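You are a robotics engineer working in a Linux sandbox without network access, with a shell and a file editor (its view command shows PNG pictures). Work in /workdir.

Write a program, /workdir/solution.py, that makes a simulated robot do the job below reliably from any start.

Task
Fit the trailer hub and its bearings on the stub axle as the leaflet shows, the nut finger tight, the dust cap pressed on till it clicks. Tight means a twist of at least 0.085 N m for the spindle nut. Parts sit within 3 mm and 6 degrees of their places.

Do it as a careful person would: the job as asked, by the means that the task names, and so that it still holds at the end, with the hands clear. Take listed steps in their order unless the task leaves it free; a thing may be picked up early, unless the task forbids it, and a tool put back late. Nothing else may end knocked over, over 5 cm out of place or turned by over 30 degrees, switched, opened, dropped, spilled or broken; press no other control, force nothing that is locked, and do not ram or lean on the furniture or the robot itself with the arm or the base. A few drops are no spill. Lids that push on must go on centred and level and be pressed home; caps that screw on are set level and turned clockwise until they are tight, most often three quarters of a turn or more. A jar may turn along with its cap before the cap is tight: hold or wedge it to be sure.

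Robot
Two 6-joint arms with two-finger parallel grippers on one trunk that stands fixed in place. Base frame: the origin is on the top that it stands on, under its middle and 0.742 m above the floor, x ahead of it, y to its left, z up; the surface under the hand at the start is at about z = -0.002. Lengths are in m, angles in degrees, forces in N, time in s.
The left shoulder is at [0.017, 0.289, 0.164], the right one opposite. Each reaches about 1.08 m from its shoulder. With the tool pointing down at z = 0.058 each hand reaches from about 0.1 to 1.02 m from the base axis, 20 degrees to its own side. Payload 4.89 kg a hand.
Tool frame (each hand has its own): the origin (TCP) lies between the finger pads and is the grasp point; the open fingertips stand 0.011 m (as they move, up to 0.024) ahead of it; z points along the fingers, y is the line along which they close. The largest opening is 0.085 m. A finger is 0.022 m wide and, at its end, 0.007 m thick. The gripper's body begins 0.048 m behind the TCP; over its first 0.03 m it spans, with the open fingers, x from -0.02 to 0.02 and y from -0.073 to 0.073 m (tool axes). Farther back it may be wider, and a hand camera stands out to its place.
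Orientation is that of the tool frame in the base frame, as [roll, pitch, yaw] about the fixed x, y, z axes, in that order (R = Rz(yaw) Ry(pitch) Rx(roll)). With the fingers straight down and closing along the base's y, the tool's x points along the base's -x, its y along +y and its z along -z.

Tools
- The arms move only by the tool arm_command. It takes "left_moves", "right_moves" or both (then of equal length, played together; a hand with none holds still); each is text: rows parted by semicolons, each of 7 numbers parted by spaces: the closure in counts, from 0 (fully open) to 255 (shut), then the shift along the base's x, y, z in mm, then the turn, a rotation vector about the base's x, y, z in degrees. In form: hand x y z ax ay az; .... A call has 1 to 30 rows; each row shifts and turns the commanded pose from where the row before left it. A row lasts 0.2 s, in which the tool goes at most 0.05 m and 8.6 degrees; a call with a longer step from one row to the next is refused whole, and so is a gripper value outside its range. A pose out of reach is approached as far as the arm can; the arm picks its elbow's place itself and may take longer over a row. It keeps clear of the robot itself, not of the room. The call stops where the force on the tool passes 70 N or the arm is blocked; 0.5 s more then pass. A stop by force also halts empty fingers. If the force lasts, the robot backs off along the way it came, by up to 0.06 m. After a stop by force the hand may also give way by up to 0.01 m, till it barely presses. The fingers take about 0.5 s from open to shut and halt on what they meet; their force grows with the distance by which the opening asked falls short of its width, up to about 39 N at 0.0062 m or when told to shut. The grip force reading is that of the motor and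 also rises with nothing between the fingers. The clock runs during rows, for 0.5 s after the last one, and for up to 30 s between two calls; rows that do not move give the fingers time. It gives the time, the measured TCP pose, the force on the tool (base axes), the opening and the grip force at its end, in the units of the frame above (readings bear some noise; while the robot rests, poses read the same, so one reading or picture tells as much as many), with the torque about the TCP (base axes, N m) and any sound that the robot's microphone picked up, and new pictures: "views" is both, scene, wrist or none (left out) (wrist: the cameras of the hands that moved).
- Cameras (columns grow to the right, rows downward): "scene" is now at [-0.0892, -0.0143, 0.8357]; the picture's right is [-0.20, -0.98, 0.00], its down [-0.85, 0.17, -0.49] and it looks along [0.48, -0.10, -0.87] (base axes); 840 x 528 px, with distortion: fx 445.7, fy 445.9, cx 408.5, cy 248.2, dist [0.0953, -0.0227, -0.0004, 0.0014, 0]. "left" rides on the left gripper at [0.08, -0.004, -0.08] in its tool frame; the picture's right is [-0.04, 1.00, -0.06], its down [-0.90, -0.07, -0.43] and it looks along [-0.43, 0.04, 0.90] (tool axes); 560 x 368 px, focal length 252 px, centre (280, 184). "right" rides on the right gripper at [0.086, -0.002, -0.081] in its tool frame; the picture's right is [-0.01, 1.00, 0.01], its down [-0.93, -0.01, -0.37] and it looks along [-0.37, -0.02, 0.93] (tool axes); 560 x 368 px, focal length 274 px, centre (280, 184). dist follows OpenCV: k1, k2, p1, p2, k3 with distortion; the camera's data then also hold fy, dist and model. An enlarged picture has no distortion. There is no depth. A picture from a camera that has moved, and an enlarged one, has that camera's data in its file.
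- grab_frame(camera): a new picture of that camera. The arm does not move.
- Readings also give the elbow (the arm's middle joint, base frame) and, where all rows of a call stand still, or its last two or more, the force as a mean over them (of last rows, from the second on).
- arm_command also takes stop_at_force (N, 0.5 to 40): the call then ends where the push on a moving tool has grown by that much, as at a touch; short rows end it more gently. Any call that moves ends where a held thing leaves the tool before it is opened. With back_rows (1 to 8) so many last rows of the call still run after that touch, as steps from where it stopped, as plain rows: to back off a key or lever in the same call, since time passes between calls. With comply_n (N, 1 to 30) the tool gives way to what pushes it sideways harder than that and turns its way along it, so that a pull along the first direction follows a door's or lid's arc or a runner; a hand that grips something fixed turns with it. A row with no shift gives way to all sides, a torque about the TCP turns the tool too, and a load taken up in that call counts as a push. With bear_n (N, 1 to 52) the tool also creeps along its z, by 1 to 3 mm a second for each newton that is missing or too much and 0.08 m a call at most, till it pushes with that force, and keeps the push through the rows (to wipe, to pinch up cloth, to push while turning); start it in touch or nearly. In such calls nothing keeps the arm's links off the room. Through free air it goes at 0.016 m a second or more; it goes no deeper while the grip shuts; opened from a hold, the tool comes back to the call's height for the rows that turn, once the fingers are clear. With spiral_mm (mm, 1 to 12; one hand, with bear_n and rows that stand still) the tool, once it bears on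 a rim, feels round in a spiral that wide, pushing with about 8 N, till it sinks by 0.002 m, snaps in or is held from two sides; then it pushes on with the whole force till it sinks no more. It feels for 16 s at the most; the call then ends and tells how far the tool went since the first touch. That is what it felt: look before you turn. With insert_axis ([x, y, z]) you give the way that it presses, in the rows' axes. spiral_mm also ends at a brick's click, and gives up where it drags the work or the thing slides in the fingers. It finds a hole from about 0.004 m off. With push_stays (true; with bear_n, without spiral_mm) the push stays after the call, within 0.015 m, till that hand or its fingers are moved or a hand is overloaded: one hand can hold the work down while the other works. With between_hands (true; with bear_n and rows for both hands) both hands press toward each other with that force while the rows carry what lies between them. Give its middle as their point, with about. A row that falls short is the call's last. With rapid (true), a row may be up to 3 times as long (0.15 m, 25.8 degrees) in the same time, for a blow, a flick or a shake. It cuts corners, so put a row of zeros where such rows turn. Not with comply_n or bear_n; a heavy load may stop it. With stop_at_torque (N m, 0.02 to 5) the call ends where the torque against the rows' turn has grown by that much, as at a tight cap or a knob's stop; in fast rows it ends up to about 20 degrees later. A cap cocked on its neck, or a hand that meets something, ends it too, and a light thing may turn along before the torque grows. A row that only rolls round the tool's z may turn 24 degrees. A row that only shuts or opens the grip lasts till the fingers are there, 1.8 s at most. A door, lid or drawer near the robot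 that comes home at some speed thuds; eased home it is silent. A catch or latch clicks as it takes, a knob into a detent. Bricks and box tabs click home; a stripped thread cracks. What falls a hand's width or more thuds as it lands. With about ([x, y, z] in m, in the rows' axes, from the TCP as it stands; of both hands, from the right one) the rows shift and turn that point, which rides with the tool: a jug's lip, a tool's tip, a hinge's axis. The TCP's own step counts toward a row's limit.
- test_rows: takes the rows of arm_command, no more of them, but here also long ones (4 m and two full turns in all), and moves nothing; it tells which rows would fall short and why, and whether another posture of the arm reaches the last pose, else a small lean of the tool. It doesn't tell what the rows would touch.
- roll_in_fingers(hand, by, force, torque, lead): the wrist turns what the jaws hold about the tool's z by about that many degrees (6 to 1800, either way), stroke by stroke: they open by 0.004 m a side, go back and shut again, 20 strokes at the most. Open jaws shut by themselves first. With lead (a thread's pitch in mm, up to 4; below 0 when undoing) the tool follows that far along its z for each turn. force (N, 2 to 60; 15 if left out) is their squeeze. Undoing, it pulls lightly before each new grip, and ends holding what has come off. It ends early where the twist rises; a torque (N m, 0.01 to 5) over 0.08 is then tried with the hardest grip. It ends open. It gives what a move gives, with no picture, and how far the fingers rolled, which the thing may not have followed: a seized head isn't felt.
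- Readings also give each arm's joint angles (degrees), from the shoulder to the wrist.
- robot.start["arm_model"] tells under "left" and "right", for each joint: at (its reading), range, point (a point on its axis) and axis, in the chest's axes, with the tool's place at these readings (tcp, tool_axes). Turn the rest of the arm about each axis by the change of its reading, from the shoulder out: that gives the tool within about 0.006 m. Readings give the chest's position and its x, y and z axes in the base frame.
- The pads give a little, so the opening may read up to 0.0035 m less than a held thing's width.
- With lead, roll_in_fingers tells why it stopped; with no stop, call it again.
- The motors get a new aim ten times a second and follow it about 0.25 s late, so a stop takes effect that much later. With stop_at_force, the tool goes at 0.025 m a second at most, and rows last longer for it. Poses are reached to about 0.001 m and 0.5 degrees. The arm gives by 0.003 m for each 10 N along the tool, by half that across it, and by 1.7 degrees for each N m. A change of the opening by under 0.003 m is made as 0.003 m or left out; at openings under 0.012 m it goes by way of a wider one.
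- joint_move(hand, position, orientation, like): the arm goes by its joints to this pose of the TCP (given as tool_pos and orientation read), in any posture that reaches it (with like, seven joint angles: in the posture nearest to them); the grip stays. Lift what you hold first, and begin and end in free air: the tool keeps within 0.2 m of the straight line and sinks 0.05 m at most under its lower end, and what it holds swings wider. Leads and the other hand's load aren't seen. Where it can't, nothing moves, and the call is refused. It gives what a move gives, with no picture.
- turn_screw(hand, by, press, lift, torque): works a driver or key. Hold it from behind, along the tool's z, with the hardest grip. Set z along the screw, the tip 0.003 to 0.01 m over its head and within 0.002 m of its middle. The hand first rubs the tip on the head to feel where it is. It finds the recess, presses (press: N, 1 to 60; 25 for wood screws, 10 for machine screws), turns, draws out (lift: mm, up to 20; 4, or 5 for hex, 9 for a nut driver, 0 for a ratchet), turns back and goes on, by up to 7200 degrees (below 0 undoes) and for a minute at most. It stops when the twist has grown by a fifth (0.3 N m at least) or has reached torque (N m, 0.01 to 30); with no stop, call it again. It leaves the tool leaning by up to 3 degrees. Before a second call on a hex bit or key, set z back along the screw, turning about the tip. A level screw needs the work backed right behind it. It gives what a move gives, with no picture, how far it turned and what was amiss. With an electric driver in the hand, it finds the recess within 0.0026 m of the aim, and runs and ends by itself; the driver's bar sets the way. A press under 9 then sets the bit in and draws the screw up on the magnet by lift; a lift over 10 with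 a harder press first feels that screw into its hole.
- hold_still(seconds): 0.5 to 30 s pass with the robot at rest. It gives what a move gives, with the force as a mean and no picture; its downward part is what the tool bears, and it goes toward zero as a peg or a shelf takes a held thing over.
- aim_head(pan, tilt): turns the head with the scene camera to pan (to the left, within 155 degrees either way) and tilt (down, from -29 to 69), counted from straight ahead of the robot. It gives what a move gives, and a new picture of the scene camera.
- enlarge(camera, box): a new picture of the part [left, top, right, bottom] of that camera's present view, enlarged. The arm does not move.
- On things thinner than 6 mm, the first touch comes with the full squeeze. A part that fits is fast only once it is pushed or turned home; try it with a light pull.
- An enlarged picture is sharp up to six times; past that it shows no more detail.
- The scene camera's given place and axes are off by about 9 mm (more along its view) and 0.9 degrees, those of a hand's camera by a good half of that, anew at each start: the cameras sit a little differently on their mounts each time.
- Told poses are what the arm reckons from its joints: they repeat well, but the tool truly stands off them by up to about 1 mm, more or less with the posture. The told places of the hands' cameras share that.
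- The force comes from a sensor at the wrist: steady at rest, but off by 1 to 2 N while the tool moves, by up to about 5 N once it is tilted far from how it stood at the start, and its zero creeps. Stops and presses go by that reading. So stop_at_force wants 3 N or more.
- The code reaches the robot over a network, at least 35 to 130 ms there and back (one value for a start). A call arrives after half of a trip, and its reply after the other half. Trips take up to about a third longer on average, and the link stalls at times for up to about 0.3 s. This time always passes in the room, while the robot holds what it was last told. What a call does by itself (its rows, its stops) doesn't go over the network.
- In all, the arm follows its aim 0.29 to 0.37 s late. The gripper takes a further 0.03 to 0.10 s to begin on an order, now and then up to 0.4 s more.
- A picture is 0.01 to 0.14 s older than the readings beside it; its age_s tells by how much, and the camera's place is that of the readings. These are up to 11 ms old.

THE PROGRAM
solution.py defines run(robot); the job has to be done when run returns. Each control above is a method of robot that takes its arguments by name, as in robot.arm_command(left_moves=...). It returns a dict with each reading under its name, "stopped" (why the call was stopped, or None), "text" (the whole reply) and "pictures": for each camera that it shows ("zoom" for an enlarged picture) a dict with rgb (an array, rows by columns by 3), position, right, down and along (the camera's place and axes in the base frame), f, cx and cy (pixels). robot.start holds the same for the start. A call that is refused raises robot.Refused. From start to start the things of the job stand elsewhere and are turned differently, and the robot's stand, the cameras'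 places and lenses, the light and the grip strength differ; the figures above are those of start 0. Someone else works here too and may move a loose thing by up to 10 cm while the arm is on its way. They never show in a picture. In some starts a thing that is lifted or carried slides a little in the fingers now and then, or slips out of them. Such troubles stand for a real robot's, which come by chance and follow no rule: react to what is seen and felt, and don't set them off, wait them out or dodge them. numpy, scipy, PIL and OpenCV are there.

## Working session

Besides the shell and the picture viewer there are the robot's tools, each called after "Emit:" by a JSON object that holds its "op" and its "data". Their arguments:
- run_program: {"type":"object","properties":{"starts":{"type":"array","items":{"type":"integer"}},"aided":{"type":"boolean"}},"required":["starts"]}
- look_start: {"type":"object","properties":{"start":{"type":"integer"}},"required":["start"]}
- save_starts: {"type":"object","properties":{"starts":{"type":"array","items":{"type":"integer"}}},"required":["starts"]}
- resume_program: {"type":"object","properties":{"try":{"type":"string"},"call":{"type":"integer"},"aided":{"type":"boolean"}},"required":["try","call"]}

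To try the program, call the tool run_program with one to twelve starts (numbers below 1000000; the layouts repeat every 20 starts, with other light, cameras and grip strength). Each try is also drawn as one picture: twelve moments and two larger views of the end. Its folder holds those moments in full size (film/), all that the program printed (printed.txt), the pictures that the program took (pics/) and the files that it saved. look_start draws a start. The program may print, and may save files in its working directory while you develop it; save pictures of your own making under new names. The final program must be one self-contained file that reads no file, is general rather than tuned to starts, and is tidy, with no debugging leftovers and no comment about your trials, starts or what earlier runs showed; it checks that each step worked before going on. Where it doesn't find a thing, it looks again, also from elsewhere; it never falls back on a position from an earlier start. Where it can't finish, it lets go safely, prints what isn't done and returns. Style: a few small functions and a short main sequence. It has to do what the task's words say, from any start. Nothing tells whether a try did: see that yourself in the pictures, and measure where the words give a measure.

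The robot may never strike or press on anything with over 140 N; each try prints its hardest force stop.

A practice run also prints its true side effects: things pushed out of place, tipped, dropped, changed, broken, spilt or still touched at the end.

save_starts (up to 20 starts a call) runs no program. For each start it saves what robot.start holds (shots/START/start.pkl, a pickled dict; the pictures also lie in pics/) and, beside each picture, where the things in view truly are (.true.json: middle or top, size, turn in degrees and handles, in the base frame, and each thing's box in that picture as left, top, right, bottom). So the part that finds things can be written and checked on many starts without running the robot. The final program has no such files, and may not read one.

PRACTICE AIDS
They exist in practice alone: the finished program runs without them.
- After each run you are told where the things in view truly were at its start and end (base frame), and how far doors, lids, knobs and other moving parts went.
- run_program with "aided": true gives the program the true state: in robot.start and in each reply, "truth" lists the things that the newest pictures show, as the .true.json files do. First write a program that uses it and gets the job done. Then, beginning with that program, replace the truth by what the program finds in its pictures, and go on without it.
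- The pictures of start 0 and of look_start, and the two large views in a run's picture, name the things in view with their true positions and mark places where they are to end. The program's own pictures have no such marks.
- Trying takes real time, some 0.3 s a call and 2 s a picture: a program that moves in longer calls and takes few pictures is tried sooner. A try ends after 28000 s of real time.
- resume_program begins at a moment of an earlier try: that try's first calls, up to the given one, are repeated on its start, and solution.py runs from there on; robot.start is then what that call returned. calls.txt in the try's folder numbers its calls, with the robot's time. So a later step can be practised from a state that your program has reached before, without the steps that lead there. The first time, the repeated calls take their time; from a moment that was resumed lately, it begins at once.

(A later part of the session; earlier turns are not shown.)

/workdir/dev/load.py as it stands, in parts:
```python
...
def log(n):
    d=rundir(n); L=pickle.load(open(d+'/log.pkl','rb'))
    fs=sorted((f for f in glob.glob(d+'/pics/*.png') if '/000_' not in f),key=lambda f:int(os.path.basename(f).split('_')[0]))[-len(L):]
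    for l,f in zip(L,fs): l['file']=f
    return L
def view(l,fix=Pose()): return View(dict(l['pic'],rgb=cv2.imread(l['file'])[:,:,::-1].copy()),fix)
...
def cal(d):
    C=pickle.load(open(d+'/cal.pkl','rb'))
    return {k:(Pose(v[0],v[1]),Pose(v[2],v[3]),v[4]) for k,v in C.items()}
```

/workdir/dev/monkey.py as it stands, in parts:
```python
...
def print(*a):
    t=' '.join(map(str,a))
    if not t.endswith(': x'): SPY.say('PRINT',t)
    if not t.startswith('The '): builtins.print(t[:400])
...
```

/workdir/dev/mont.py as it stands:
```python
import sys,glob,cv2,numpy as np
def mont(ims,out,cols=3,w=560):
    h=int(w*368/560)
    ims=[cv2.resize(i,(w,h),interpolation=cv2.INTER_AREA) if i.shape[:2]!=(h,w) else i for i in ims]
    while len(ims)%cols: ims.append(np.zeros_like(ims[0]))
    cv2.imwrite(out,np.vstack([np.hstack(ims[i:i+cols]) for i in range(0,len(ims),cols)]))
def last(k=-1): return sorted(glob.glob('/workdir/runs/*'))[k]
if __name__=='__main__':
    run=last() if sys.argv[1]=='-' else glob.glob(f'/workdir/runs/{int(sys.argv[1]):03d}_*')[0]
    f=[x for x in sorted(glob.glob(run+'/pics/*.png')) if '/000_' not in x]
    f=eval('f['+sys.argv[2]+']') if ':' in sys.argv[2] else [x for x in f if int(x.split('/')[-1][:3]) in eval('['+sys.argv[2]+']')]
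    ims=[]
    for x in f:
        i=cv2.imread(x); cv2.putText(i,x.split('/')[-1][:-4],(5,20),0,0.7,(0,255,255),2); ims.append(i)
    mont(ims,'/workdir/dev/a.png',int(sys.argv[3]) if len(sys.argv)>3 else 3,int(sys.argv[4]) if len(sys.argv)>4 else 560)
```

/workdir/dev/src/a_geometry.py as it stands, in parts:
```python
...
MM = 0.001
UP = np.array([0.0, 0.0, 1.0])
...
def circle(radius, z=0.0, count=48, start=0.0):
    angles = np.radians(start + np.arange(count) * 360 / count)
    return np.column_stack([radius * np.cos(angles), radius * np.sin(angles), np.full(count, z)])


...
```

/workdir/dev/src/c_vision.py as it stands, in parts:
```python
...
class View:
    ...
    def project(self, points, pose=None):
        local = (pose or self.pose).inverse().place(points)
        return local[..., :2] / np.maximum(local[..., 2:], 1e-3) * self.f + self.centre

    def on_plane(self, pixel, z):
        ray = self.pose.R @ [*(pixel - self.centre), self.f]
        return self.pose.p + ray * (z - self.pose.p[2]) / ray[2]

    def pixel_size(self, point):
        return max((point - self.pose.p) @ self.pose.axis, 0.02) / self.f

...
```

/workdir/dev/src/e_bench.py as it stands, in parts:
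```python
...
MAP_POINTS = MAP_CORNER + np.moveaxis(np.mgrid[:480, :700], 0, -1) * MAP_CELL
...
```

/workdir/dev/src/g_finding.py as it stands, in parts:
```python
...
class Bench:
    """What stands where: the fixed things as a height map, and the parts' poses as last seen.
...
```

```bash
cd /workdir/runs/031_start34; awk '/^57[0-9] /{p=1} /^606 /{p=0} p' trace.txt | cut -c1-260 | head -90
```

```text
570  (0.1) test_rows l n4 g113 [-5.4, 9.1, -46.4, -16.3, -15.1, -58.9]  ->   ["left hand would fall short: row 2, 3, 4 (row 2: the arm would meet the robot's body; short by 0.011 m and 23.0 degrees; another posture of the arm reaches the last pose)"]
571  (0.1) test_rows l n4 g113 [-6.8, 14.2, -46.3, -24.5, -22.5, -57.5]  ->   ["left hand would fall short: row 1, 2, 3, 4 (row 1: the arm would meet the robot's body; short by 0.003 m and 5.0 degrees; no clear posture reaches the last pose from here; it does 
572  (0.1) test_rows l n3 g113 [-6.1, 3.5, -47.2, -5.2, -8.8, -29.9]  ->   ['every row is in reach']
573 1334.1 (1.8) arm_command l n11 g113 [-13.4, 11.0, 11.9, -5.3, -8.9, -29.8]  -> [0.1221, 0.1448, 0.0916] [179.9, 10.1, 134.8] [-0.9, -0.7, 0.7] [0.08, -0.12, -0.01] 0.048  
574 1340.6 (3.9) arm_command l n29 g113 [7.4, -7.5, -59.1, 0.0, 0.0, 0.0] {'stop_at_force': 4} -> [0.1313, 0.1356, 0.0332] [179.9, 10.1, 134.8] [-0.2, -0.7, 1.8] [0.1, 0.0, -0.02] 0.048  
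575 1342.1 (1.4) arm_command l n3 g255 [0.0, 0.0, 0.0, 0.0, 0.0, 0.0]  -> [0.1314, 0.1356, 0.0333] [179.9, 10.1, 134.8] [-0.4, -1.2, 1.8] [0.16, -0.02, 0.0] 0.0355  
# < pick cpu8.5 held [1.2 -0.4 16.9][-2.9 -169.9] w34.9
# > set_down:retainer
576 1344.2 (2.3) arm_command l n7 g255 [-7.4, 7.5, 59.1, 0.0, 0.0, 0.0]  -> [0.1239, 0.1436, 0.0929] [179.9, 10.1, 134.8] [-0.2, -1.4, 0.7] [0.18, -0.01, -0.01] 0.0355  
577 1345.8 (1.7) arm_command l n4 g255 [-1.8, 0.9, -1.9, -0.1, 0.1, 0.1]  -> [0.122, 0.144, 0.0905] [-179.8, 9.8, 134.8] [-0.8, -1.3, 1.3] [0.18, -0.1, 0.02] 0.0355  
578  (0.2) test_rows l n3 g255 [107.9, -164.5, -70.4, 64.9, 55.2, -5.7]  ->   ['every row is in reach']
579 1350.2 (4.7) arm_command l n18 g255 [107.9, -164.5, -50.4, 65.0, 55.1, -5.4]  -> [0.2298, -0.0199, 0.0406] [179.7, -74.8, 127.2] [-0.2, 0.2, 1.2] [-0.2, -0.19, 0.12] 0.0355  
580 1352.0 (2.3) arm_command l n21 g255 [0.0, 0.0, -30.0, 0.0, 0.0, 0.0] {'stop_at_force': 4} -> [0.23, -0.0203, 0.0357] [179.8, -74.5, 127.0] [0.0, 0.1, 1.7] [-0.18, -0.13, 0.15] 0.0355 stopped in row 6 (left hand): the force on the tool changed by as much as
581 1353.5 (1.2) arm_command l n3 g116 [0.0, 0.0, 0.0, 0.0, 0.0, 0.0]  -> [0.2301, -0.0204, 0.0362] [-179.7, -74.8, 126.6] [0.0, 0.8, 2.7] [-0.23, -0.22, 0.19] 0.0465  
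582  (0.1) test_rows l n2 g116 [23.1, -31.0, 154.3, 0.0, 0.0, 0.0]  ->   ['every row is in reach']
583 1355.1 (0.9) arm_command l n26 g116 [23.1, -31.0, 154.3, -60.1, -44.9, 0.0]  -> [0.2359, -0.0309, 0.0477] [-179.6, -79.4, 127.2] [-0.6, 1.5, 1.9] [-0.22, -0.2, 0.22] 0.0465 stopped in row 5 (left hand): the force on the tool passed its limit at 73 N (the r
# TROUBLE set_down:retainer stopped in row 5 (left hand): the force on the tool passed its limit at 73 N (the readings are from after the stop); the commanded pose is now the measured one ([0.202, 0.015, 0.007], 180)
# PRINT The retainer: stopped in row 5 (left hand): the force on the tool passed its limit at 73 N (the readings are from after the stop); the commanded pose is now the measured one
# > free_hand:retainer
584  (0.1) test_rows l n2 g116 [24.0, -31.1, 142.3, 0.0, 0.0, 0.0]  ->   ['every row is in reach']
585 1356.4 (0.8) arm_command l n25 g116 [24.0, -31.1, 142.3, -62.9, -48.5, 0.0]  -> [0.2366, -0.0334, 0.0558] [-179.1, -83.1, 127.3] [-1.8, 2.6, 5.2] [-0.44, -0.4, 0.21] 0.0465 stopped in row 4 (left hand): the force on the tool passed its limit at 97 N (the r
# TROUBLE free_hand:retainer stopped in row 4 (left hand): the force on the tool passed its limit at 97 N (the readings are from after the stop); the commanded pose is now the measured one ([0.202, 0.015, 0.007], 180)
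# PRINT The retainer: stopped in row 4 (left hand): the force on the tool passed its limit at 97 N (the readings are from after the stop); the commanded pose is now the measured one
# > free_hand:retainer
586  (0.1) test_rows l n2 g116 [24.6, -31.2, 134.2, 0.0, 0.0, 0.0]  ->   ['every row is in reach']
587 1357.8 (0.8) arm_command l n26 g116 [24.6, -31.2, 134.2, -65.3, -51.4, 0.0]  -> [0.2373, -0.0358, 0.0619] [-179.7, -86.1, 128.3] [-2.4, 3.4, 2.5] [-0.14, -0.18, 0.2] 0.0465 stopped in row 4 (left hand): the force on the tool passed its limit at 102 N (the 
# TROUBLE free_hand:retainer stopped in row 4 (left hand): the force on the tool passed its limit at 102 N (the readings are from after the stop); the commanded pose is now the measured one ([0.202, 0.015, 0.007], 180)
# PRINT The retainer: stopped in row 4 (left hand): the force on the tool passed its limit at 102 N (the readings are from after the stop); the commanded pose is now the measured one
# > free_hand:retainer
588  (0.1) test_rows l n2 g116 [24.9, -31.2, 128.1, 0.0, 0.0, 0.0]  ->   ['every row is in reach']
589 1359.1 (0.8) arm_command l n26 g116 [24.9, -31.2, 128.1, -67.3, -53.7, 0.0]  -> [0.2381, -0.0385, 0.0684] [177.1, -89.3, 132.3] [-3.1, 3.6, 3.3] [-0.15, -0.19, 0.17] 0.0465 stopped in row 4 (left hand): the force on the tool passed its limit at 102 N (the 
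# TROUBLE free_hand:retainer stopped in row 4 (left hand): the force on the tool passed its limit at 102 N (the readings are from after the stop); the commanded pose is now the measured one ([0.202, 0.015, 0.007], 180)
# PRINT The retainer: stopped in row 4 (left hand): the force on the tool passed its limit at 102 N (the readings are from after the stop); the commanded pose is now the measured one
# > free_hand:retainer
590  (0.1) test_rows l n2 g116 [25.4, -30.9, 121.6, 0.0, 0.0, 0.0]  ->   ['every row is in reach']
591 1360.5 (0.9) arm_command l n27 g116 [25.4, -30.9, 121.6, -69.0, -56.7, 0.0]  -> [0.2388, -0.042, 0.075] [0.8, -87.4, -50.6] [-1.9, -0.8, 2.8] [-0.35, -0.29, -0.08] 0.0465 stopped in row 4 (left hand): the force on the tool passed its limit at 103 N (the re
# TROUBLE free_hand:retainer stopped in row 4 (left hand): the force on the tool passed its limit at 103 N (the readings are from after the stop); the commanded pose is now the measured one ([0.202, 0.015, 0.007], 180)
# PRINT The retainer: stopped in row 4 (left hand): the force on the tool passed its limit at 103 N (the readings are from after the stop); the commanded pose is now the measured one
# > free_hand:retainer
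592  (0.1) test_rows l n2 g116 [25.8, -30.5, 115.0, 0.0, 0.0, 0.0]  ->   ['every row is in reach']
593 1361.7 (0.8) arm_command l n26 g116 [25.8, -30.5, 115.0, -70.7, -59.8, 0.0]  -> [0.2402, -0.0446, 0.0812] [1.4, -84.4, -50.8] [-3.1, 2.5, 8.2] [-0.67, -0.49, 0.09] 0.0465 stopped in row 4 (left hand): the force on the tool passed its limit at 100 N (the re
# TROUBLE free_hand:retainer stopped in row 4 (left hand): the force on the tool passed its limit at 100 N (the readings are from after the stop); the commanded pose is now the measured one ([0.202, 0.015, 0.007], 180)
# PRINT The retainer: stopped in row 4 (left hand): the force on the tool passed its limit at 100 N (the readings are from after the stop); the commanded pose is now the measured one
# > free_hand:retainer
594  (0.1) test_rows l n2 g116 [25.9, -30.2, 108.8, 0.0, 0.0, 0.0]  ->   ['every row is in reach']
595 1363.0 (0.8) arm_command l n26 g116 [25.9, -30.2, 108.8, -72.6, -62.2, 0.0]  -> [0.2447, -0.0539, 0.1014] [-0.2, -78.0, -48.2] [1.0, -1.3, -2.3] [-0.06, -0.03, 0.12] 0.0465 stopped in row 4 (left hand): the force on the tool passed its limit at 250 N (the 
# TROUBLE free_hand:retainer stopped in row 4 (left hand): the force on the tool passed its limit at 250 N (the readings are from after the stop); the commanded pose is now the measured one ([0.202, 0.015, 0.007], 180)
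# PRINT The retainer: stopped in row 4 (left hand): the force on the tool passed its limit at 250 N (the readings are from after the stop); the commanded pose is now the measured one
# > free_hand:retainer
596  (0.4) test_rows l n2 g116 [26.0, -29.3, 88.6, 0.0, 0.0, 0.0]  ->   ['every row is in reach']
597 1365.4 (1.2) arm_command l n26 g116 [26.0, -29.3, 88.6, -76.3, -67.7, 0.0]  -> [0.2489, -0.0581, 0.1129] [-0.7, -78.2, -47.7] [0.2, -0.7, 1.3] [-0.24, -0.22, 0.08] 0.0465 stopped in row 3 (left hand): the arm was blocked; the commanded pose is now the meas
# TROUBLE free_hand:retainer stopped in row 3 (left hand): the arm was blocked; the commanded pose is now the measured one ([0.202, 0.015, 0.007], 180)
# PRINT The retainer: stopped in row 3 (left hand): the arm was blocked; the commanded pose is now the measured one
# > free_hand:retainer
598  (0.1) test_rows l n2 g116 [26.0, -29.3, 77.1, 0.0, 0.0, 0.0]  ->   ['every row is in reach']
599 1371.2 (3.7) arm_command l n25 g116 [26.0, -29.3, 77.1, -76.1, -67.6, 0.0]  -> [0.2745, -0.0879, 0.1904] [-180.0, 0.2, 131.4] [0.2, -1.2, 0.8] [0.16, 0.02, -0.01] 0.0465  ['hardest press of base, trunk or arm so far: 99 N', 'stops so far: 8, the hardest at
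# TROUBLE fit:retainer the retainer could not be fitted ([0.202, 0.015, 0.007], 180)
# PRINT Stopped, because the retainer could not be fitted. Not fitted: retainer, cap.
600  (1.0) grab_frame  {'camera': 'scene'} ->   
# END lar 1/0/0 hub 1/0/0 sma 1/1/0 was 0/1/180 nut 1/0/0 ret 170/-118/180 cap 160/-96/0 yaw 0.0
# real 1344 s, 552 MB
```

View /workdir/runs/031_start34/film.png

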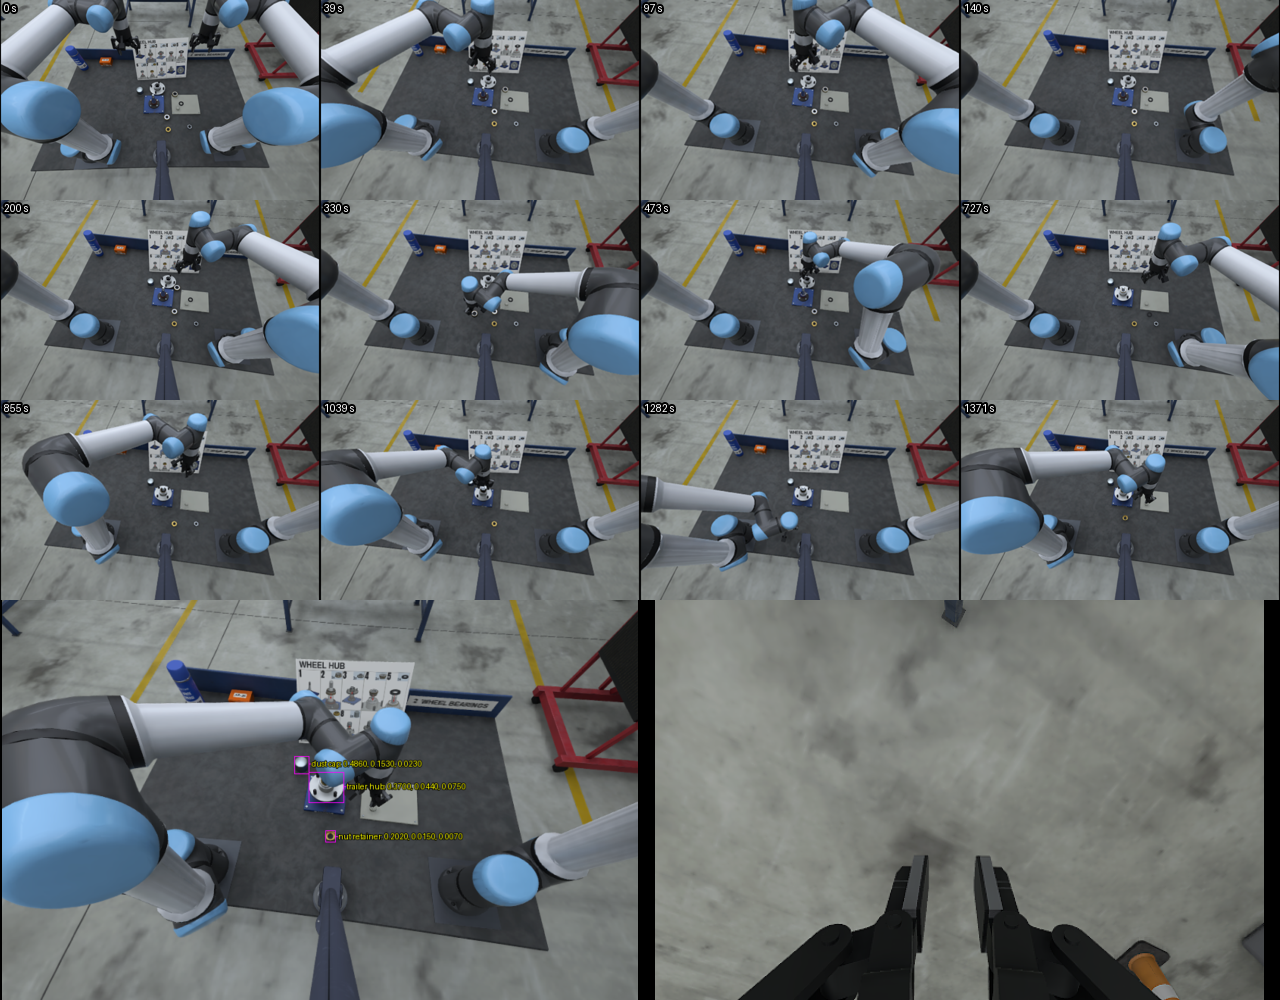

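```bash
cd /workdir/runs/031_start34; cat ../../dev/devtools.py; grep -E '^ ?(579|583|585|595|597) ' calls.txt | cut -c1-900; grep -E '^(583|595|597|599) ' trace.txt | cut -c150-; cat printed.txt
```

```text
import pickle, time
np.set_printoptions(precision=4,suppress=True,linewidth=170)
SH={'dust cap':'cap','large taper bearing':'large bearing','nut retainer':'retainer','small taper bearing':'small bearing','spindle nut':'nut','thrust washer':'washer','trailer hub':'hub'}
def tru(r): return {SH.get(t['name'],t['name']):t for t in r.get('truth',[])}
LOG=[]
def extra(r): return [l for l in r['text'].split('\n') if not l.startswith(('left_','right_','left joints','right joints','chest','head ','time_s','stopped'))]
class Spy:
    """records every call"""
    def __init__(s,robot): s.r=robot; s.start=robot.start; s.Refused=robot.Refused; s.tag=''; s.truth=tru(robot.start); s.last=robot.start; s.n=0; s.f=open('trace.txt','w')
    def __getattr__(s,name):
        def call(**k):
            t0=time.time(); r=getattr(s.r,name)(**k); t0=time.time()-t0; s.truth.update(tru(r)); s.n+=1
            if 'time_s' in r: s.last=r
            for c,p in r.get('pictures',{}).items():
                LOG.append(dict(n=s.n,tag=s.tag,camera=k.get('camera','scene'),file=f'{s.n:03d}_{c}.png',pic={a:b for a,b in p.items() if a!='rgb'},truth=tru(r),reading={a:b for a,b in s.last.items() if a.startswith(('left_','right_'))}))
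            side='left' if 'left_moves' in k or k.get('hand')=='left' else 'right' if 'right_moves' in k or k.get('hand')=='right' else getattr(s,'__dict__').get('side','left')
            s.__dict__['side']=side
            o={a:b for a,b in k.items() if not a.endswith('_moves')}
            m=k.get(side+'_moves')
            if m:
                a=np.array([[float(x) for x in row.split()] for row in m.split(';')]); m=f'{side[0]} n{len(a)} g{a[-1,0]:.0f} {np.round(a[:,1:].sum(0),1).tolist()}'
            st=' '.join(str(r[side+'_'+x]) for x in ('tool_pos','orientation','force','ft_torque','width')) if side+'_tool_pos' in r else ''
            s.f.write(f"{s.n} {r.get('time_s','')} ({t0:.1f}) {name} {m or ''} {o or ''} -> {st} {r['stopped'] or ''} {extra(r) if name not in ('enlarge','grab_frame') and extra(r) else ''}\n"); s.f.flush()
            return r
        return call
    def say(s,*a):
        t=' '.join(str(x) for x in a); s.f.write('# '+t+'\n'); s.f.flush()
def save(): pickle.dump(LOG,open('log.pkl','wb'))
579 1350.2 s arm_command
583 1355.1 s arm_command
585 1356.4 s arm_command
595 1363.0 s arm_command
597 1365.4 s arm_command
 [-0.22, -0.2, 0.22] 0.0465 stopped in row 5 (left hand): the force on the tool passed its limit at 73 N (the readings are from after the stop); the commanded pose is now the measured one ['stops so far: 1, the hardest at 73 N']
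[-0.06, -0.03, 0.12] 0.0465 stopped in row 4 (left hand): the force on the tool passed its limit at 250 N (the readings are from after the stop); the commanded pose is now the measured one ['the left wrist leant on something, up to 106 N', 'hardest press of base, trunk or arm so far: 99 N', 'stops so far: 7, the hardest at 250 N']
0.24, -0.22, 0.08] 0.0465 stopped in row 3 (left hand): the arm was blocked; the commanded pose is now the measured one ['the left wrist leant on something, up to 73 N', 'hardest press of base, trunk or arm so far: 99 N', 'stops so far: 8, the hardest at 250 N']
.16, 0.02, -0.01] 0.0465  ['hardest press of base, trunk or arm so far: 99 N', 'stops so far: 8, the hardest at 250 N']
Stopped, because the retainer could not be fitted. Not fitted: retainer, cap.
```

```bash
cd /workdir/dev; cat resume.py | head -30; cat > ../solution.py <<'E'
import numpy as np
def show(r): print(r['left_tool_pos'],r['left_orientation'],r['left_force'],r['left_ft_torque'],r['left_joint angles'],(r.get('stopped') or '')[:70])
def run(robot):
    show(robot.start)
    robot.enlarge(camera='scene',box=[330,180,630,370])
    robot.grab_frame(camera='left')
    for i in range(4):
        show(robot.arm_command(left_moves='116 5.8 -7.7 2.6 0 0 0; 116 0 0 0 0 0 0',stop_at_force=5))
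    robot.enlarge(camera='scene',box=[330,180,630,370])
    for i in range(3):
        show(robot.arm_command(left_moves='116 0 0 14 0 0 0; 116 0 0 0 0 0 0',stop_at_force=5))
    robot.enlarge(camera='scene',box=[330,180,630,370])
E
```

```text
MODEL={'left': {'point': [[0.06, 0.42, 0.0], [0.0169, 0.2889, 0.0], [0.0169, 0.2889, 0.0], [0.0285, 0.423, 0.4239], [0.3946, 0.3025, 0.4954], [0.3549, 0.1819, 0.4954], [0.45, 0.1505, 0.3955]]}, 'right': {'point': [[0.06, -0.42, 0.0], [0.0292, -0.2855, 0.0], [0.0292, -0.2855, 0.0], [0.0824, -0.4077, 0.4243], [0.4645, -0.3202, 0.4214], [0.4362, -0.1964, 0.4214], [0.5337, -0.174, 0.3214]]}}
def resumed(robot,side='left',closure=255):
    a=Arm(robot,side,dict(robot.start,arm_model=MODEL)); a.closure=closure; return a
def resumed_fitter(robot,d,side,closure=None):
    global SPY
    SPY=Spy(robot); SPY.start=dict(robot.start,arm_model=MODEL)
    F=Fitter(SPY); C=pickle.load(open(f'/workdir/runs/{d}/cal.pkl','rb')); STATE.update(C); pickle.dump(C,open('cal.pkl','wb'))
    for a in F.arms:
        v=C[a.side]; a.camera.fix=Pose(v[0],v[1]); a.axle=Pose(v[2],v[3]); a.closure=round(255*(1-a.width/OPENING))
        if a.side==side:
            F.arm=a
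            if closure is not None: a.closure=closure
    F.scale=C['scene'][4]
    return F
```

Emit:
{"op": "resume_program", "data": {"try": "031_start34", "call": 581, "aided": true}}

```text
start 34: the program ran to its end; ended at 1363 s after 11 calls; force stops 0; side effects: none; picture: runs/032_start34/film.png
truly, at the start (base frame, m): large taper bearing middle [0.447, -0.123, 0.015], turned 8.0 degrees; trailer hub middle [0.51, 0.014, 0.027], turned -151.0 degrees; small taper bearing middle [0.256, -0.048, 0.007], turned 155.0 degrees; thrust washer middle [0.364, -0.165, 0.009], turned -98.0 degrees; nut retainer middle [0.165, -0.051, 0.007], turned -9.0 degrees; spindle nut middle [0.178, -0.201, 0.005], turned -91.0 degrees; dust cap middle [0.486, 0.153, 0.023], turned 55.0 degrees; leaflet middle [0.715, -0.024, 0.131], turned -88.0 degrees
truly, at the end (base frame, m): trailer hub middle [0.37, 0.044, 0.075], turned -92.0 degrees; nut retainer middle [0.202, 0.015, 0.007], turned 54.0 degrees
[0.2301, -0.0206, 0.0363] [-179.7, -74.8, 126.6] [0.0, 0.8, 2.7] [-0.23, -0.22, 0.19] [52.6, 52.9, 0.0, 72.0, 50.1, 90.4, -0.2] 
[0.2357, -0.0274, 0.0383] [-179.5, -75.1, 126.4] [-0.8, 0.6, 1.3] [-0.18, -0.17, 0.09] [52.6, 54.0, 0.0, 69.6, 48.5, 90.5, -0.3] 
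[0.2366, -0.0282, 0.0387] [-179.5, -75.1, 126.4] [-0.5, 0.8, 0.9] [-0.11, -0.11, 0.15] [52.6, 54.1, 0.0, 69.3, 48.3, 90.5, -0.3] stopped in row 1 (left hand): the force on the tool changed by as much
[0.2364, -0.0284, 0.0388] [-179.6, -75.2, 126.6] [-0.3, 1.4, 1.1] [-0.12, -0.13, 0.21] [52.6, 54.1, 0.0, 69.3, 48.2, 90.4, -0.2] stopped in row 1 (left hand): the force on the tool changed by as much
[0.2364, -0.0284, 0.0389] [-179.6, -75.2, 126.6] [-0.2, 0.5, 0.9] [-0.12, -0.14, 0.15] [52.6, 54.1, 0.0, 69.2, 48.2, 90.4, -0.2] stopped in row 1 (left hand): the force on the tool changed by as much
[0.2362, -0.0286, 0.0529] [-179.5, -75.2, 126.4] [0.1, 0.1, 0.3] [-0.07, -0.08, 0.15] [52.6, 53.0, 0.0, 69.0, 46.9, 90.4, -0.2] 
[0.2362, -0.0285, 0.0667] [-179.5, -75.2, 126.4] [-0.4, 0.0, 0.3] [-0.07, -0.09, 0.09] [52.6, 52.0, 0.0, 68.8, 45.6, 90.4, -0.2] 
[0.2361, -0.0285, 0.0806] [-179.5, -75.2, 126.4] [-0.1, 1.0, 0.2] [-0.08, -0.07, 0.2] [52.6, 51.0, 0.0, 68.4, 44.2, 90.4, -0.2]
```

```bash
cd /workdir/runs/032_start34; ls pics | tail; python3 -c "
import cv2,glob,numpy as np
f=sorted(glob.glob('pics/*zoom.png'))
cv2.imwrite('/workdir/dev/a.png',np.vstack([cv2.convertScaleAbs(cv2.imread(x),alpha=1.8) for x in f[-2:]]))"
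```

```text
639_zoom.json
639_zoom.png
640_left.json
640_left.png
645_zoom.json
645_zoom.png
649_zoom.json
649_zoom.png
```

View /workdir/dev/a.png

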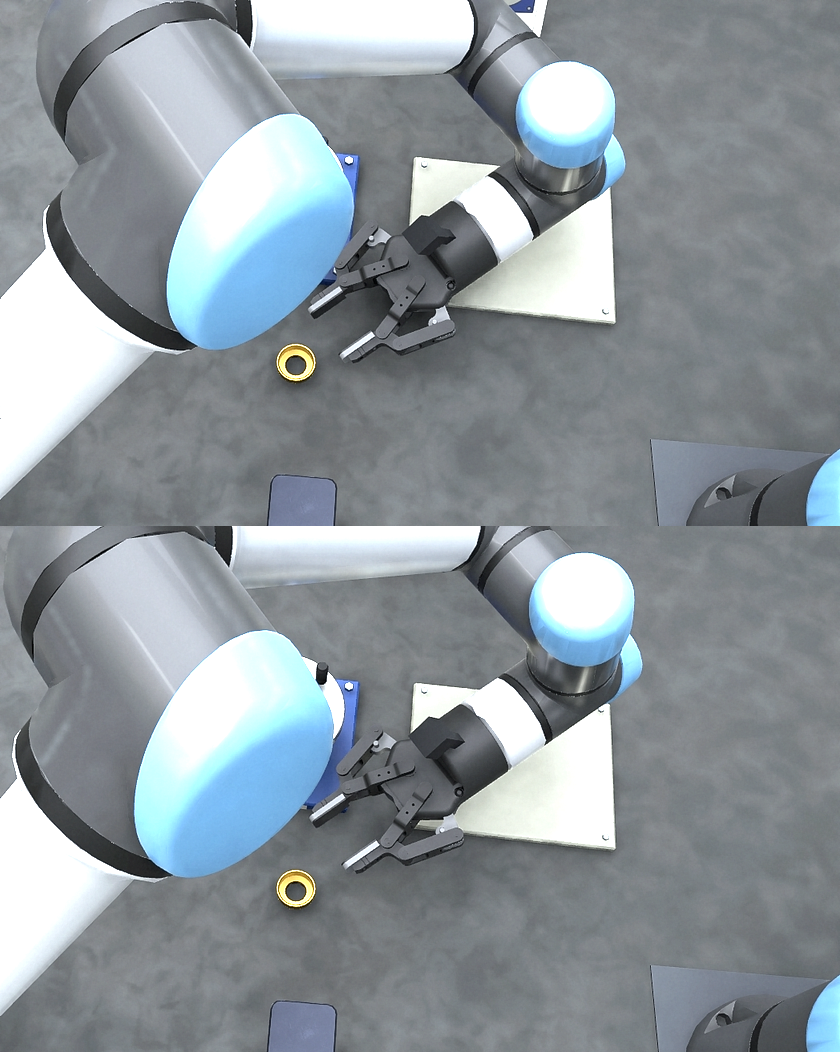

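```bash
cd /workdir/dev; cat load.py; cat > t1.py <<'E'
from load import *
d='/workdir/runs/031_start34'; L=log(d); C=cal(d)
fix,ax,sc=C['scene']
w=[l for l in L if l['camera']=='scene' and l['tag'].startswith('calibrate')][-1]
B=Bench(view(w,fix),ax,sc)
post=np.array([*MAP_POINTS[(B.ground>B.z+0.012)&(MAP_POINTS[...,0]<0.5)].mean(0),B.z]); print(post, ax.p)
ims=[]
for l in L:
    if l['camera']=='scene' and len(ims)>0 or 'zoom' not in l['file']: continue
    v=view(l,C[l['camera']][0]); px=v.project(post+UP*0.01); r=int(0.045/v.pixel_size(post))
    if (px>r*0.7).all() and (px<v.size-r*0.7).all():
        im=cv2.getRectSubPix(v.rgb,(2*r,2*r),tuple(map(float,px))); im=cv2.resize(im,(300,300),interpolation=cv2.INTER_CUBIC)
        for z in (0.008,0.018):
            for p in (v.project(post+circle(0.012,z,16))-px)*150/r+150: cv2.circle(im,tuple(map(int,p)),1,(255,0,0),-1)
        ims.append(im[...,::-1])
print(len(ims))
ims=(ims+ims+ims)[:8]
cv2.imwrite('a.png',np.vstack([np.hstack(ims[:4]),np.hstack(ims[4:8])]))
E
python3 t1.py
```

```text
import glob,json,os,sys
exec(''.join(open(f).read() for f in sorted(glob.glob('/workdir/dev/src/*.py'))+['/workdir/dev/devtools.py']))
from mont import mont
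def rundir(n): return n if str(n).startswith('/') else sorted(glob.glob('/workdir/runs/*'))[-1] if n in('-',-1) else glob.glob(f'/workdir/runs/{int(n):03d}_*')[0]
def picture(f):
    p={k:(np.array(v) if isinstance(v,list) else v) for k,v in json.load(open(f[:-4]+'.json')).items()}; p['rgb']=cv2.imread(f)[:,:,::-1].copy(); return p
def log(n):
    d=rundir(n); L=pickle.load(open(d+'/log.pkl','rb'))
    fs=sorted((f for f in glob.glob(d+'/pics/*.png') if '/000_' not in f),key=lambda f:int(os.path.basename(f).split('_')[0]))[-len(L):]
    for l,f in zip(L,fs): l['file']=f
    return L
def view(l,fix=Pose()): return View(dict(l['pic'],rgb=cv2.imread(l['file'])[:,:,::-1].copy()),fix)
def draw(v,items,text=''):
    im=v.rgb[:,:,::-1].copy()
    for sh,pose in items:
        for u in v.outline(sh,pose)[1]: cv2.circle(im,tuple(np.round(u*16).astype(int)),10,(0,0,255),-1,cv2.LINE_AA,4)
    cv2.putText(im,text,(5,20),0,0.6,(0,255,255),2)
    return im
def runs(*ns): return [d for n in ns for d in sorted(glob.glob(f'/workdir/runs/{n:03d}_*'),key=lambda d:int(d.split('start')[1]))]
def cal(d):
    C=pickle.load(open(d+'/cal.pkl','rb'))
    return {k:(Pose(v[0],v[1]),Pose(v[2],v[3]),v[4]) for k,v in C.items()}
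[ 0.324  -0.1343 -0.0014] [ 0.37    0.0432 -0.0014]
3
```

View /workdir/dev/a.png

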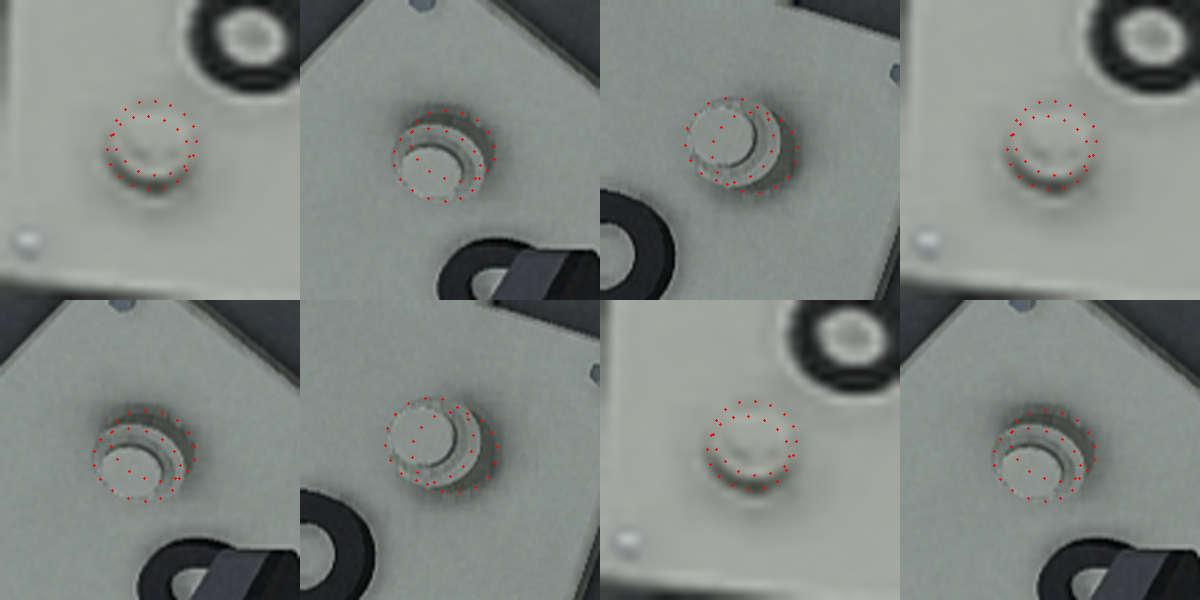

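```bash
cd /workdir/dev; cat >> t1.py <<'E'
V=[]
for l in L:
    if l['camera']=='scene' or 'zoom' not in l['file']: continue
    v=view(l,C[l['camera']][0]); px=v.project(post+UP*0.01); r=int(0.045/v.pixel_size(post))
    if (px>r*0.7).all() and (px<v.size-r*0.7).all(): V.append((v,px,r))
for (v,px,r),c in zip(V,[(132,172),(122,137)]):
    p=(np.array(c)-150)*r/150+px; print(v.pose.p,[np.round(v.on_plane(p,z)[:2]/MM,1).tolist() for z in (0.015,0.02,0.025,0.03,0.035,0.04)])
E
python3 t1.py; cd ../runs/031_start32;  awk '/^390 /{p=1} /^406 /{p=0} p' trace.txt | cut -c1-330
```

```text
[ 0.324  -0.1343 -0.0014] [ 0.37    0.0432 -0.0014]
3
[0.3105 0.1031 0.2904] [[324.3, -138.6], [324.0, -134.2], [323.8, -129.9], [323.5, -125.5], [323.3, -121.1], [323.0, -116.7]]
[0.3684 0.0908 0.3025] [[323.4, -137.8], [324.2, -133.9], [325.0, -129.9], [325.7, -125.9], [326.5, -121.9], [327.3, -118.0]]
390 788.7 (4.3) arm_command r n30 g108 [146.1, 498.1, 0.0, 0.0, 0.0, 81.3]  -> [0.3844, -0.3092, 0.2497] [-179.7, 0.0, 179.1] [-0.4, -0.2, 0.2] [0.02, -0.06, 0.02] 0.0493  
391 794.7 (3.9) arm_command r n26 g108 [-206.2, 160.5, -179.4, 0.0, 0.0, 46.0]  -> [0.1783, -0.1485, 0.0703] [179.9, -0.1, -134.7] [0.1, 0.1, 1.0] [-0.01, 0.02, 0.04] 0.0493  
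392  (0.5) enlarge  {'camera': 'right', 'box': [155, 119, 342, 241]} ->   
# fit inspect:washer large bearing 0.13 [-183.2 -239.5 -40.6] t28.2/0
# fit inspect:washer small bearing 0.27 [-174.4 -237.5 -107.4] t0.0/0
# fit inspect:washer washer 0.70 [0.1 -0.0 0.4] t0.0/0
# fit inspect:washer nut 0.26 [-25.0 -239.7 3.7] t31.0/0 y23.3
# fit inspect:washer retainer 0.46 [-202.7 50.9 -2.5] t0.0/0
393  (0.7) test_rows r n3 g108 [0.2, 1.3, -55.2, 0.0, 0.0, 0.0]  ->   ['every row is in reach']
394 797.6 (1.3) arm_command r n6 g108 [0.2, 1.3, 4.8, 0.0, 0.0, 0.0]  -> [0.1779, -0.1475, 0.0751] [179.9, -0.1, -134.7] [-0.1, 0.3, 0.2] [-0.06, -0.01, 0.0] 0.0493  
395 799.0 (1.0) arm_command r n4 g108 [1.2, -0.5, 0.2, 0.0, -0.1, -0.3]  -> [0.18, -0.1486, 0.0748] [179.9, -0.1, -134.7] [0.4, 0.3, 0.2] [-0.04, 0.06, 0.02] 0.0493  
396 800.5 (0.9) arm_command r n4 g108 [-0.9, 0.6, 0.5, 0.0, -0.1, -0.3]  -> [0.1788, -0.1475, 0.0761] [-179.8, 0.3, -135.2] [-0.1, -0.5, 0.4] [0.1, -0.01, 0.0] 0.0493  
397 807.2 (4.4) arm_command r n30 g108 [0.0, 0.0, -61.8, 0.0, 0.0, 0.0] {'stop_at_force': 4} -> [0.1791, -0.1471, 0.0134] [-179.8, 0.3, -135.2] [-0.4, -0.2, 0.5] [0.02, -0.05, 0.02] 0.0493  
398 808.2 (0.7) arm_command r n4 g108 [0.0, 0.0, -8.2, 0.0, 0.0, 0.0] {'stop_at_force': 4} -> [0.1793, -0.1469, 0.0125] [-179.8, 0.3, -135.2] [0.3, 0.5, 1.3] [-0.06, 0.02, 0.05] 0.0493 stopped in row 2 (right hand): the force on the tool changed by as much as was asked; the commanded pose now lies on the row's line, as far along
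399 809.3 (1.1) arm_command r n3 g255 [0.0, 0.0, 0.0, 0.0, 0.0, 0.0]  -> [0.1795, -0.1466, 0.0143] [180.0, 0.2, -135.2] [0.1, 0.4, 1.1] [-0.05, 0.05, 0.04] 0.0375 stopped in row 2 (right hand): the force on the tool passed its limit at 76 N (the readings are from after the stop); the commanded pose is now the measured one ['stop
# TROUBLE pick:washer stopped in row 2 (right hand): the force on the tool passed its limit at 76 N (the readings are from after the stop); the commanded pose is now the measured one ([0.179, -0.147, -0.007], 0)
# PRINT The washer: stopped in row 2 (right hand): the force on the tool passed its limit at 76 N (the readings are from after the stop); the commanded pose is now the measured one
# > free_hand:washer
400 810.7 (1.2) arm_command r n3 g110 [0.0, 0.0, 0.0, 0.0, 0.0, 0.0]  -> [0.1796, -0.1466, 0.0143] [180.0, 0.2, -135.2] [0.1, 0.0, 0.6] [-0.01, 0.01, 0.03] 0.0484  ['stops so far: 1, the hardest at 76 N']
401  (0.1) test_rows r n2 g110 [-0.1, -0.1, 175.7, 0.0, 0.0, 0.0]  ->   ['every row is in reach']
402 814.9 (2.5) arm_command r n17 g110 [-0.1, -0.1, 175.7, -0.1, 0.1, 0.0]  -> [0.179, -0.1465, 0.1901] [180.0, 0.2, -135.2] [-0.1, -0.1, 0.7] [0.02, 0.01, -0.02] 0.0484  ['stops so far: 1, the hardest at 76 N']
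# > pick:washer
# > search:washer
# > head_views:
403 816.9 (1.3) arm_command r n7 g110 [0.0, 0.0, 150.0, 0.0, 0.0, 0.0]  -> [0.1787, -0.1469, 0.3403] [180.0, 0.2, -135.2] [-0.8, 0.0, 0.4] [-0.01, -0.13, 0.0] 0.0484  ['stops so far: 1, the hardest at 76 N']
404 824.5 (4.5) arm_command r n30 g110 [29.7, -679.6, 0.0, 0.0, 0.0, -131.7]  -> [0.2101, -0.8266, 0.3398] [-179.9, 0.0, 92.9] [-0.1, 0.1, 0.4] [0.0, -0.01, 0.03] 0.0484  ['stops so far: 1, the hardest at 76 N']
405 829.6 (3.2) arm_command r n18 g110 [-520.6, 71.7, 0.0, 0.0, 0.0, -65.8]  -> [-0.3112, -0.7548, 0.3402] [179.9, -0.1, 27.1] [0.3, 0.5, 0.2] [-0.06, 0.05, 0.02] 0.0484  ['stops so far: 1, the hardest at 76 N']
```

```bash
cd /workdir/runs; grep -H "passed its limit\|was blocked" 02[4-9]*/trace.txt 03[01]*/trace.txt | grep -v '#' | sed -E 's/\[[^]]*\]//g; s/the force on the tool passed its limit//; s/\(the readings.*//' | cut -c1-140 | head -40; grep -h "leant" 02[4-9]*/trace.txt 03[01]*/trace.txt | wc -l; cd ../dev; python3 st.py 31 32 33 37 39
```

```text
028_start27/trace.txt:206 445.5 (1.9) arm_command r n5 g97   ->     0.0536 stopped in row 3 (right hand):  at 86 N 
030_start39/trace.txt:381 834.2 (3.4) arm_command l n19 g116   ->     0.0445 stopped in row 15 (left hand):  at 93 N 
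031_start32/trace.txt:399 809.3 (1.1) arm_command r n3 g255   ->     0.0375 stopped in row 2 (right hand):  at 76 N 
031_start34/trace.txt:583 1355.1 (0.9) arm_command l n26 g116   ->     0.0465 stopped in row 5 (left hand):  at 73 N 
031_start34/trace.txt:585 1356.4 (0.8) arm_command l n25 g116   ->     0.0465 stopped in row 4 (left hand):  at 97 N 
031_start34/trace.txt:587 1357.8 (0.8) arm_command l n26 g116   ->     0.0465 stopped in row 4 (left hand):  at 102 N 
031_start34/trace.txt:589 1359.1 (0.8) arm_command l n26 g116   ->     0.0465 stopped in row 4 (left hand):  at 102 N 
031_start34/trace.txt:591 1360.5 (0.9) arm_command l n27 g116   ->     0.0465 stopped in row 4 (left hand):  at 103 N 
031_start34/trace.txt:593 1361.7 (0.8) arm_command l n26 g116   ->     0.0465 stopped in row 4 (left hand):  at 100 N 
031_start34/trace.txt:595 1363.0 (0.8) arm_command l n26 g116   ->     0.0465 stopped in row 4 (left hand):  at 250 N 
031_start34/trace.txt:597 1365.4 (1.2) arm_command l n26 g116   ->     0.0465 stopped in row 3 (left hand): the arm was blocked; the command
2
32:
  @104 large [0.354, -0.019, -0.001] 0 r108:
  @164 hub [0.357, 0.232, 0.02] 0 r143:
  @237 small [0.238, 0.009, 0.125] 28 r142: put@262 inspect@305 notthere([0.2, 0.198, -0.001], 0);
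  @372 washer [0.179, -0.148, -0.007] 0 r295: pick@399 the force on the tool passed its limit at 76 N (the readings([0.179, -0.147, -0.007], 0);
  @455 nut [0.207, -0.07, -0.002] 180 r217:
  @531 retainer [0.377, -0.203, 0.007] 0 r293: pick@555 noclose([0.377, -0.203, 0.007], 0); put@582 put@599
  @645 cap [0.503, -0.174, 0.018] 91 r302: inspect@666 notthere([0.503, -0.174, 0.018], 91); inspect@687 notthere; inspect@706 notthere; inspect@742 notthere; inspect@778 REACH; inspect@797 notthere; inspect@907 outofreach; inspect@941 notthere; inspect@994 notthere; fit@996 the cap could not be fitted;
  END lar 1/1/0 hub 0/0/0 sma 1/0/0 was 1/-0/0 nut 1/-1/180 ret 0/-0/0 cap 302/-95/91 yaw 0.0
33:
  @102 large [0.258, 0.07, 0.02] 103 r114: put@129
  @179 hub [0.3, 0.246, 0.027] 0 r151: put@277
  @332 washer [0.373, 0.014, 0.001] 180 r96: inspect@376 notthere([0.588, 0.066, 0.006], 0);
  @409 nut [0.488, 0.077, 0.085] 33 r127: put@433
  @529 retainer [0.6, -0.139, 0.007] 0 r342:
  @582 cap [0.035, 0.237, 0.025] 91 r354: inspect@604 notthere([0.035, 0.237, 0.025], 91); inspect@626 notthere; inspect@648 notthere; inspect@669 notthere; inspect@691 notthere; inspect@712 notthere; put@740 set_down@749 the held thing left the tool([0.131, 0.016, 0.022], 0); inspect@772 notthere; inspect@792 notthere; fit@795 the cap could not be fitted;
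  END lar 1/-0/0 hub 1/1/0 sma 0/-0/0 was 2/0/180 nut 0/0/180 ret 0/0/0 cap 252/-93/0 yaw 0.5
37:
  @102 large [0.182, 0.137, 0.008] 0 r155:
  @168 hub [0.387, 0.403, 0.029] 0 r201:
  @241 small [0.087, 0.209, 0.008] 0 r229:
  @301 washer [0.197, 0.039, 0.002] 0 r212:
  @356 nut [0.334, 0.012, 0.015] 0 r203:
  @484 cap [0.047, 0.08, 0.024] 0 r301: inspect@505 notthere([0.047, 0.08, 0.024], 0); inspect@525 notthere; inspect@547 notthere; inspect@582 notthere; inspect@693 outofreach; inspect@724 REACH; inspect@777 notthere; inspect@817 notthere; put@870 set_down@884 the held thing left the tool([0.171, -0.001, 0.027], 91); fit@888 the cap could not be fitted([0.103, 0.096, 0.027], 91);
  END lar 1/1/0 hub 1/0/0 sma 1/1/0 was 1/-0/0 nut 0/0/0 ret 1/1/0 cap 244/-98/91 yaw -0.0
39:
  @100 large [0.383, -0.14, 0.01] 161 r91: put@124 put@141 inspect@185 notthere([0.379, 0.164, 0.024], 0);
  @216 hub [0.341, 0.089, 0.024] 0 r142:
  @288 small [0.225, -0.123, 0.005] 0 r166:
  @355 washer [0.253, -0.31, -0.001] 180 r287: pick@453 noclose([0.461, -0.115, 0.11], 46); inspect@487 REACH; pick@513 met; inspect@534 notthere; inspect@649 outofreach; inspect@665 notthere; pick@689 noclose; inspect@728 notthere; pick@786 noclose; fit@790 the nut could not be fitted;
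  END lar 1/1/0 hub 1/1/0 sma 1/1/0 was 1/0/180 nut 109/-0/46 ret 219/-111/0 cap 196/-90/0 yaw -0.1
```

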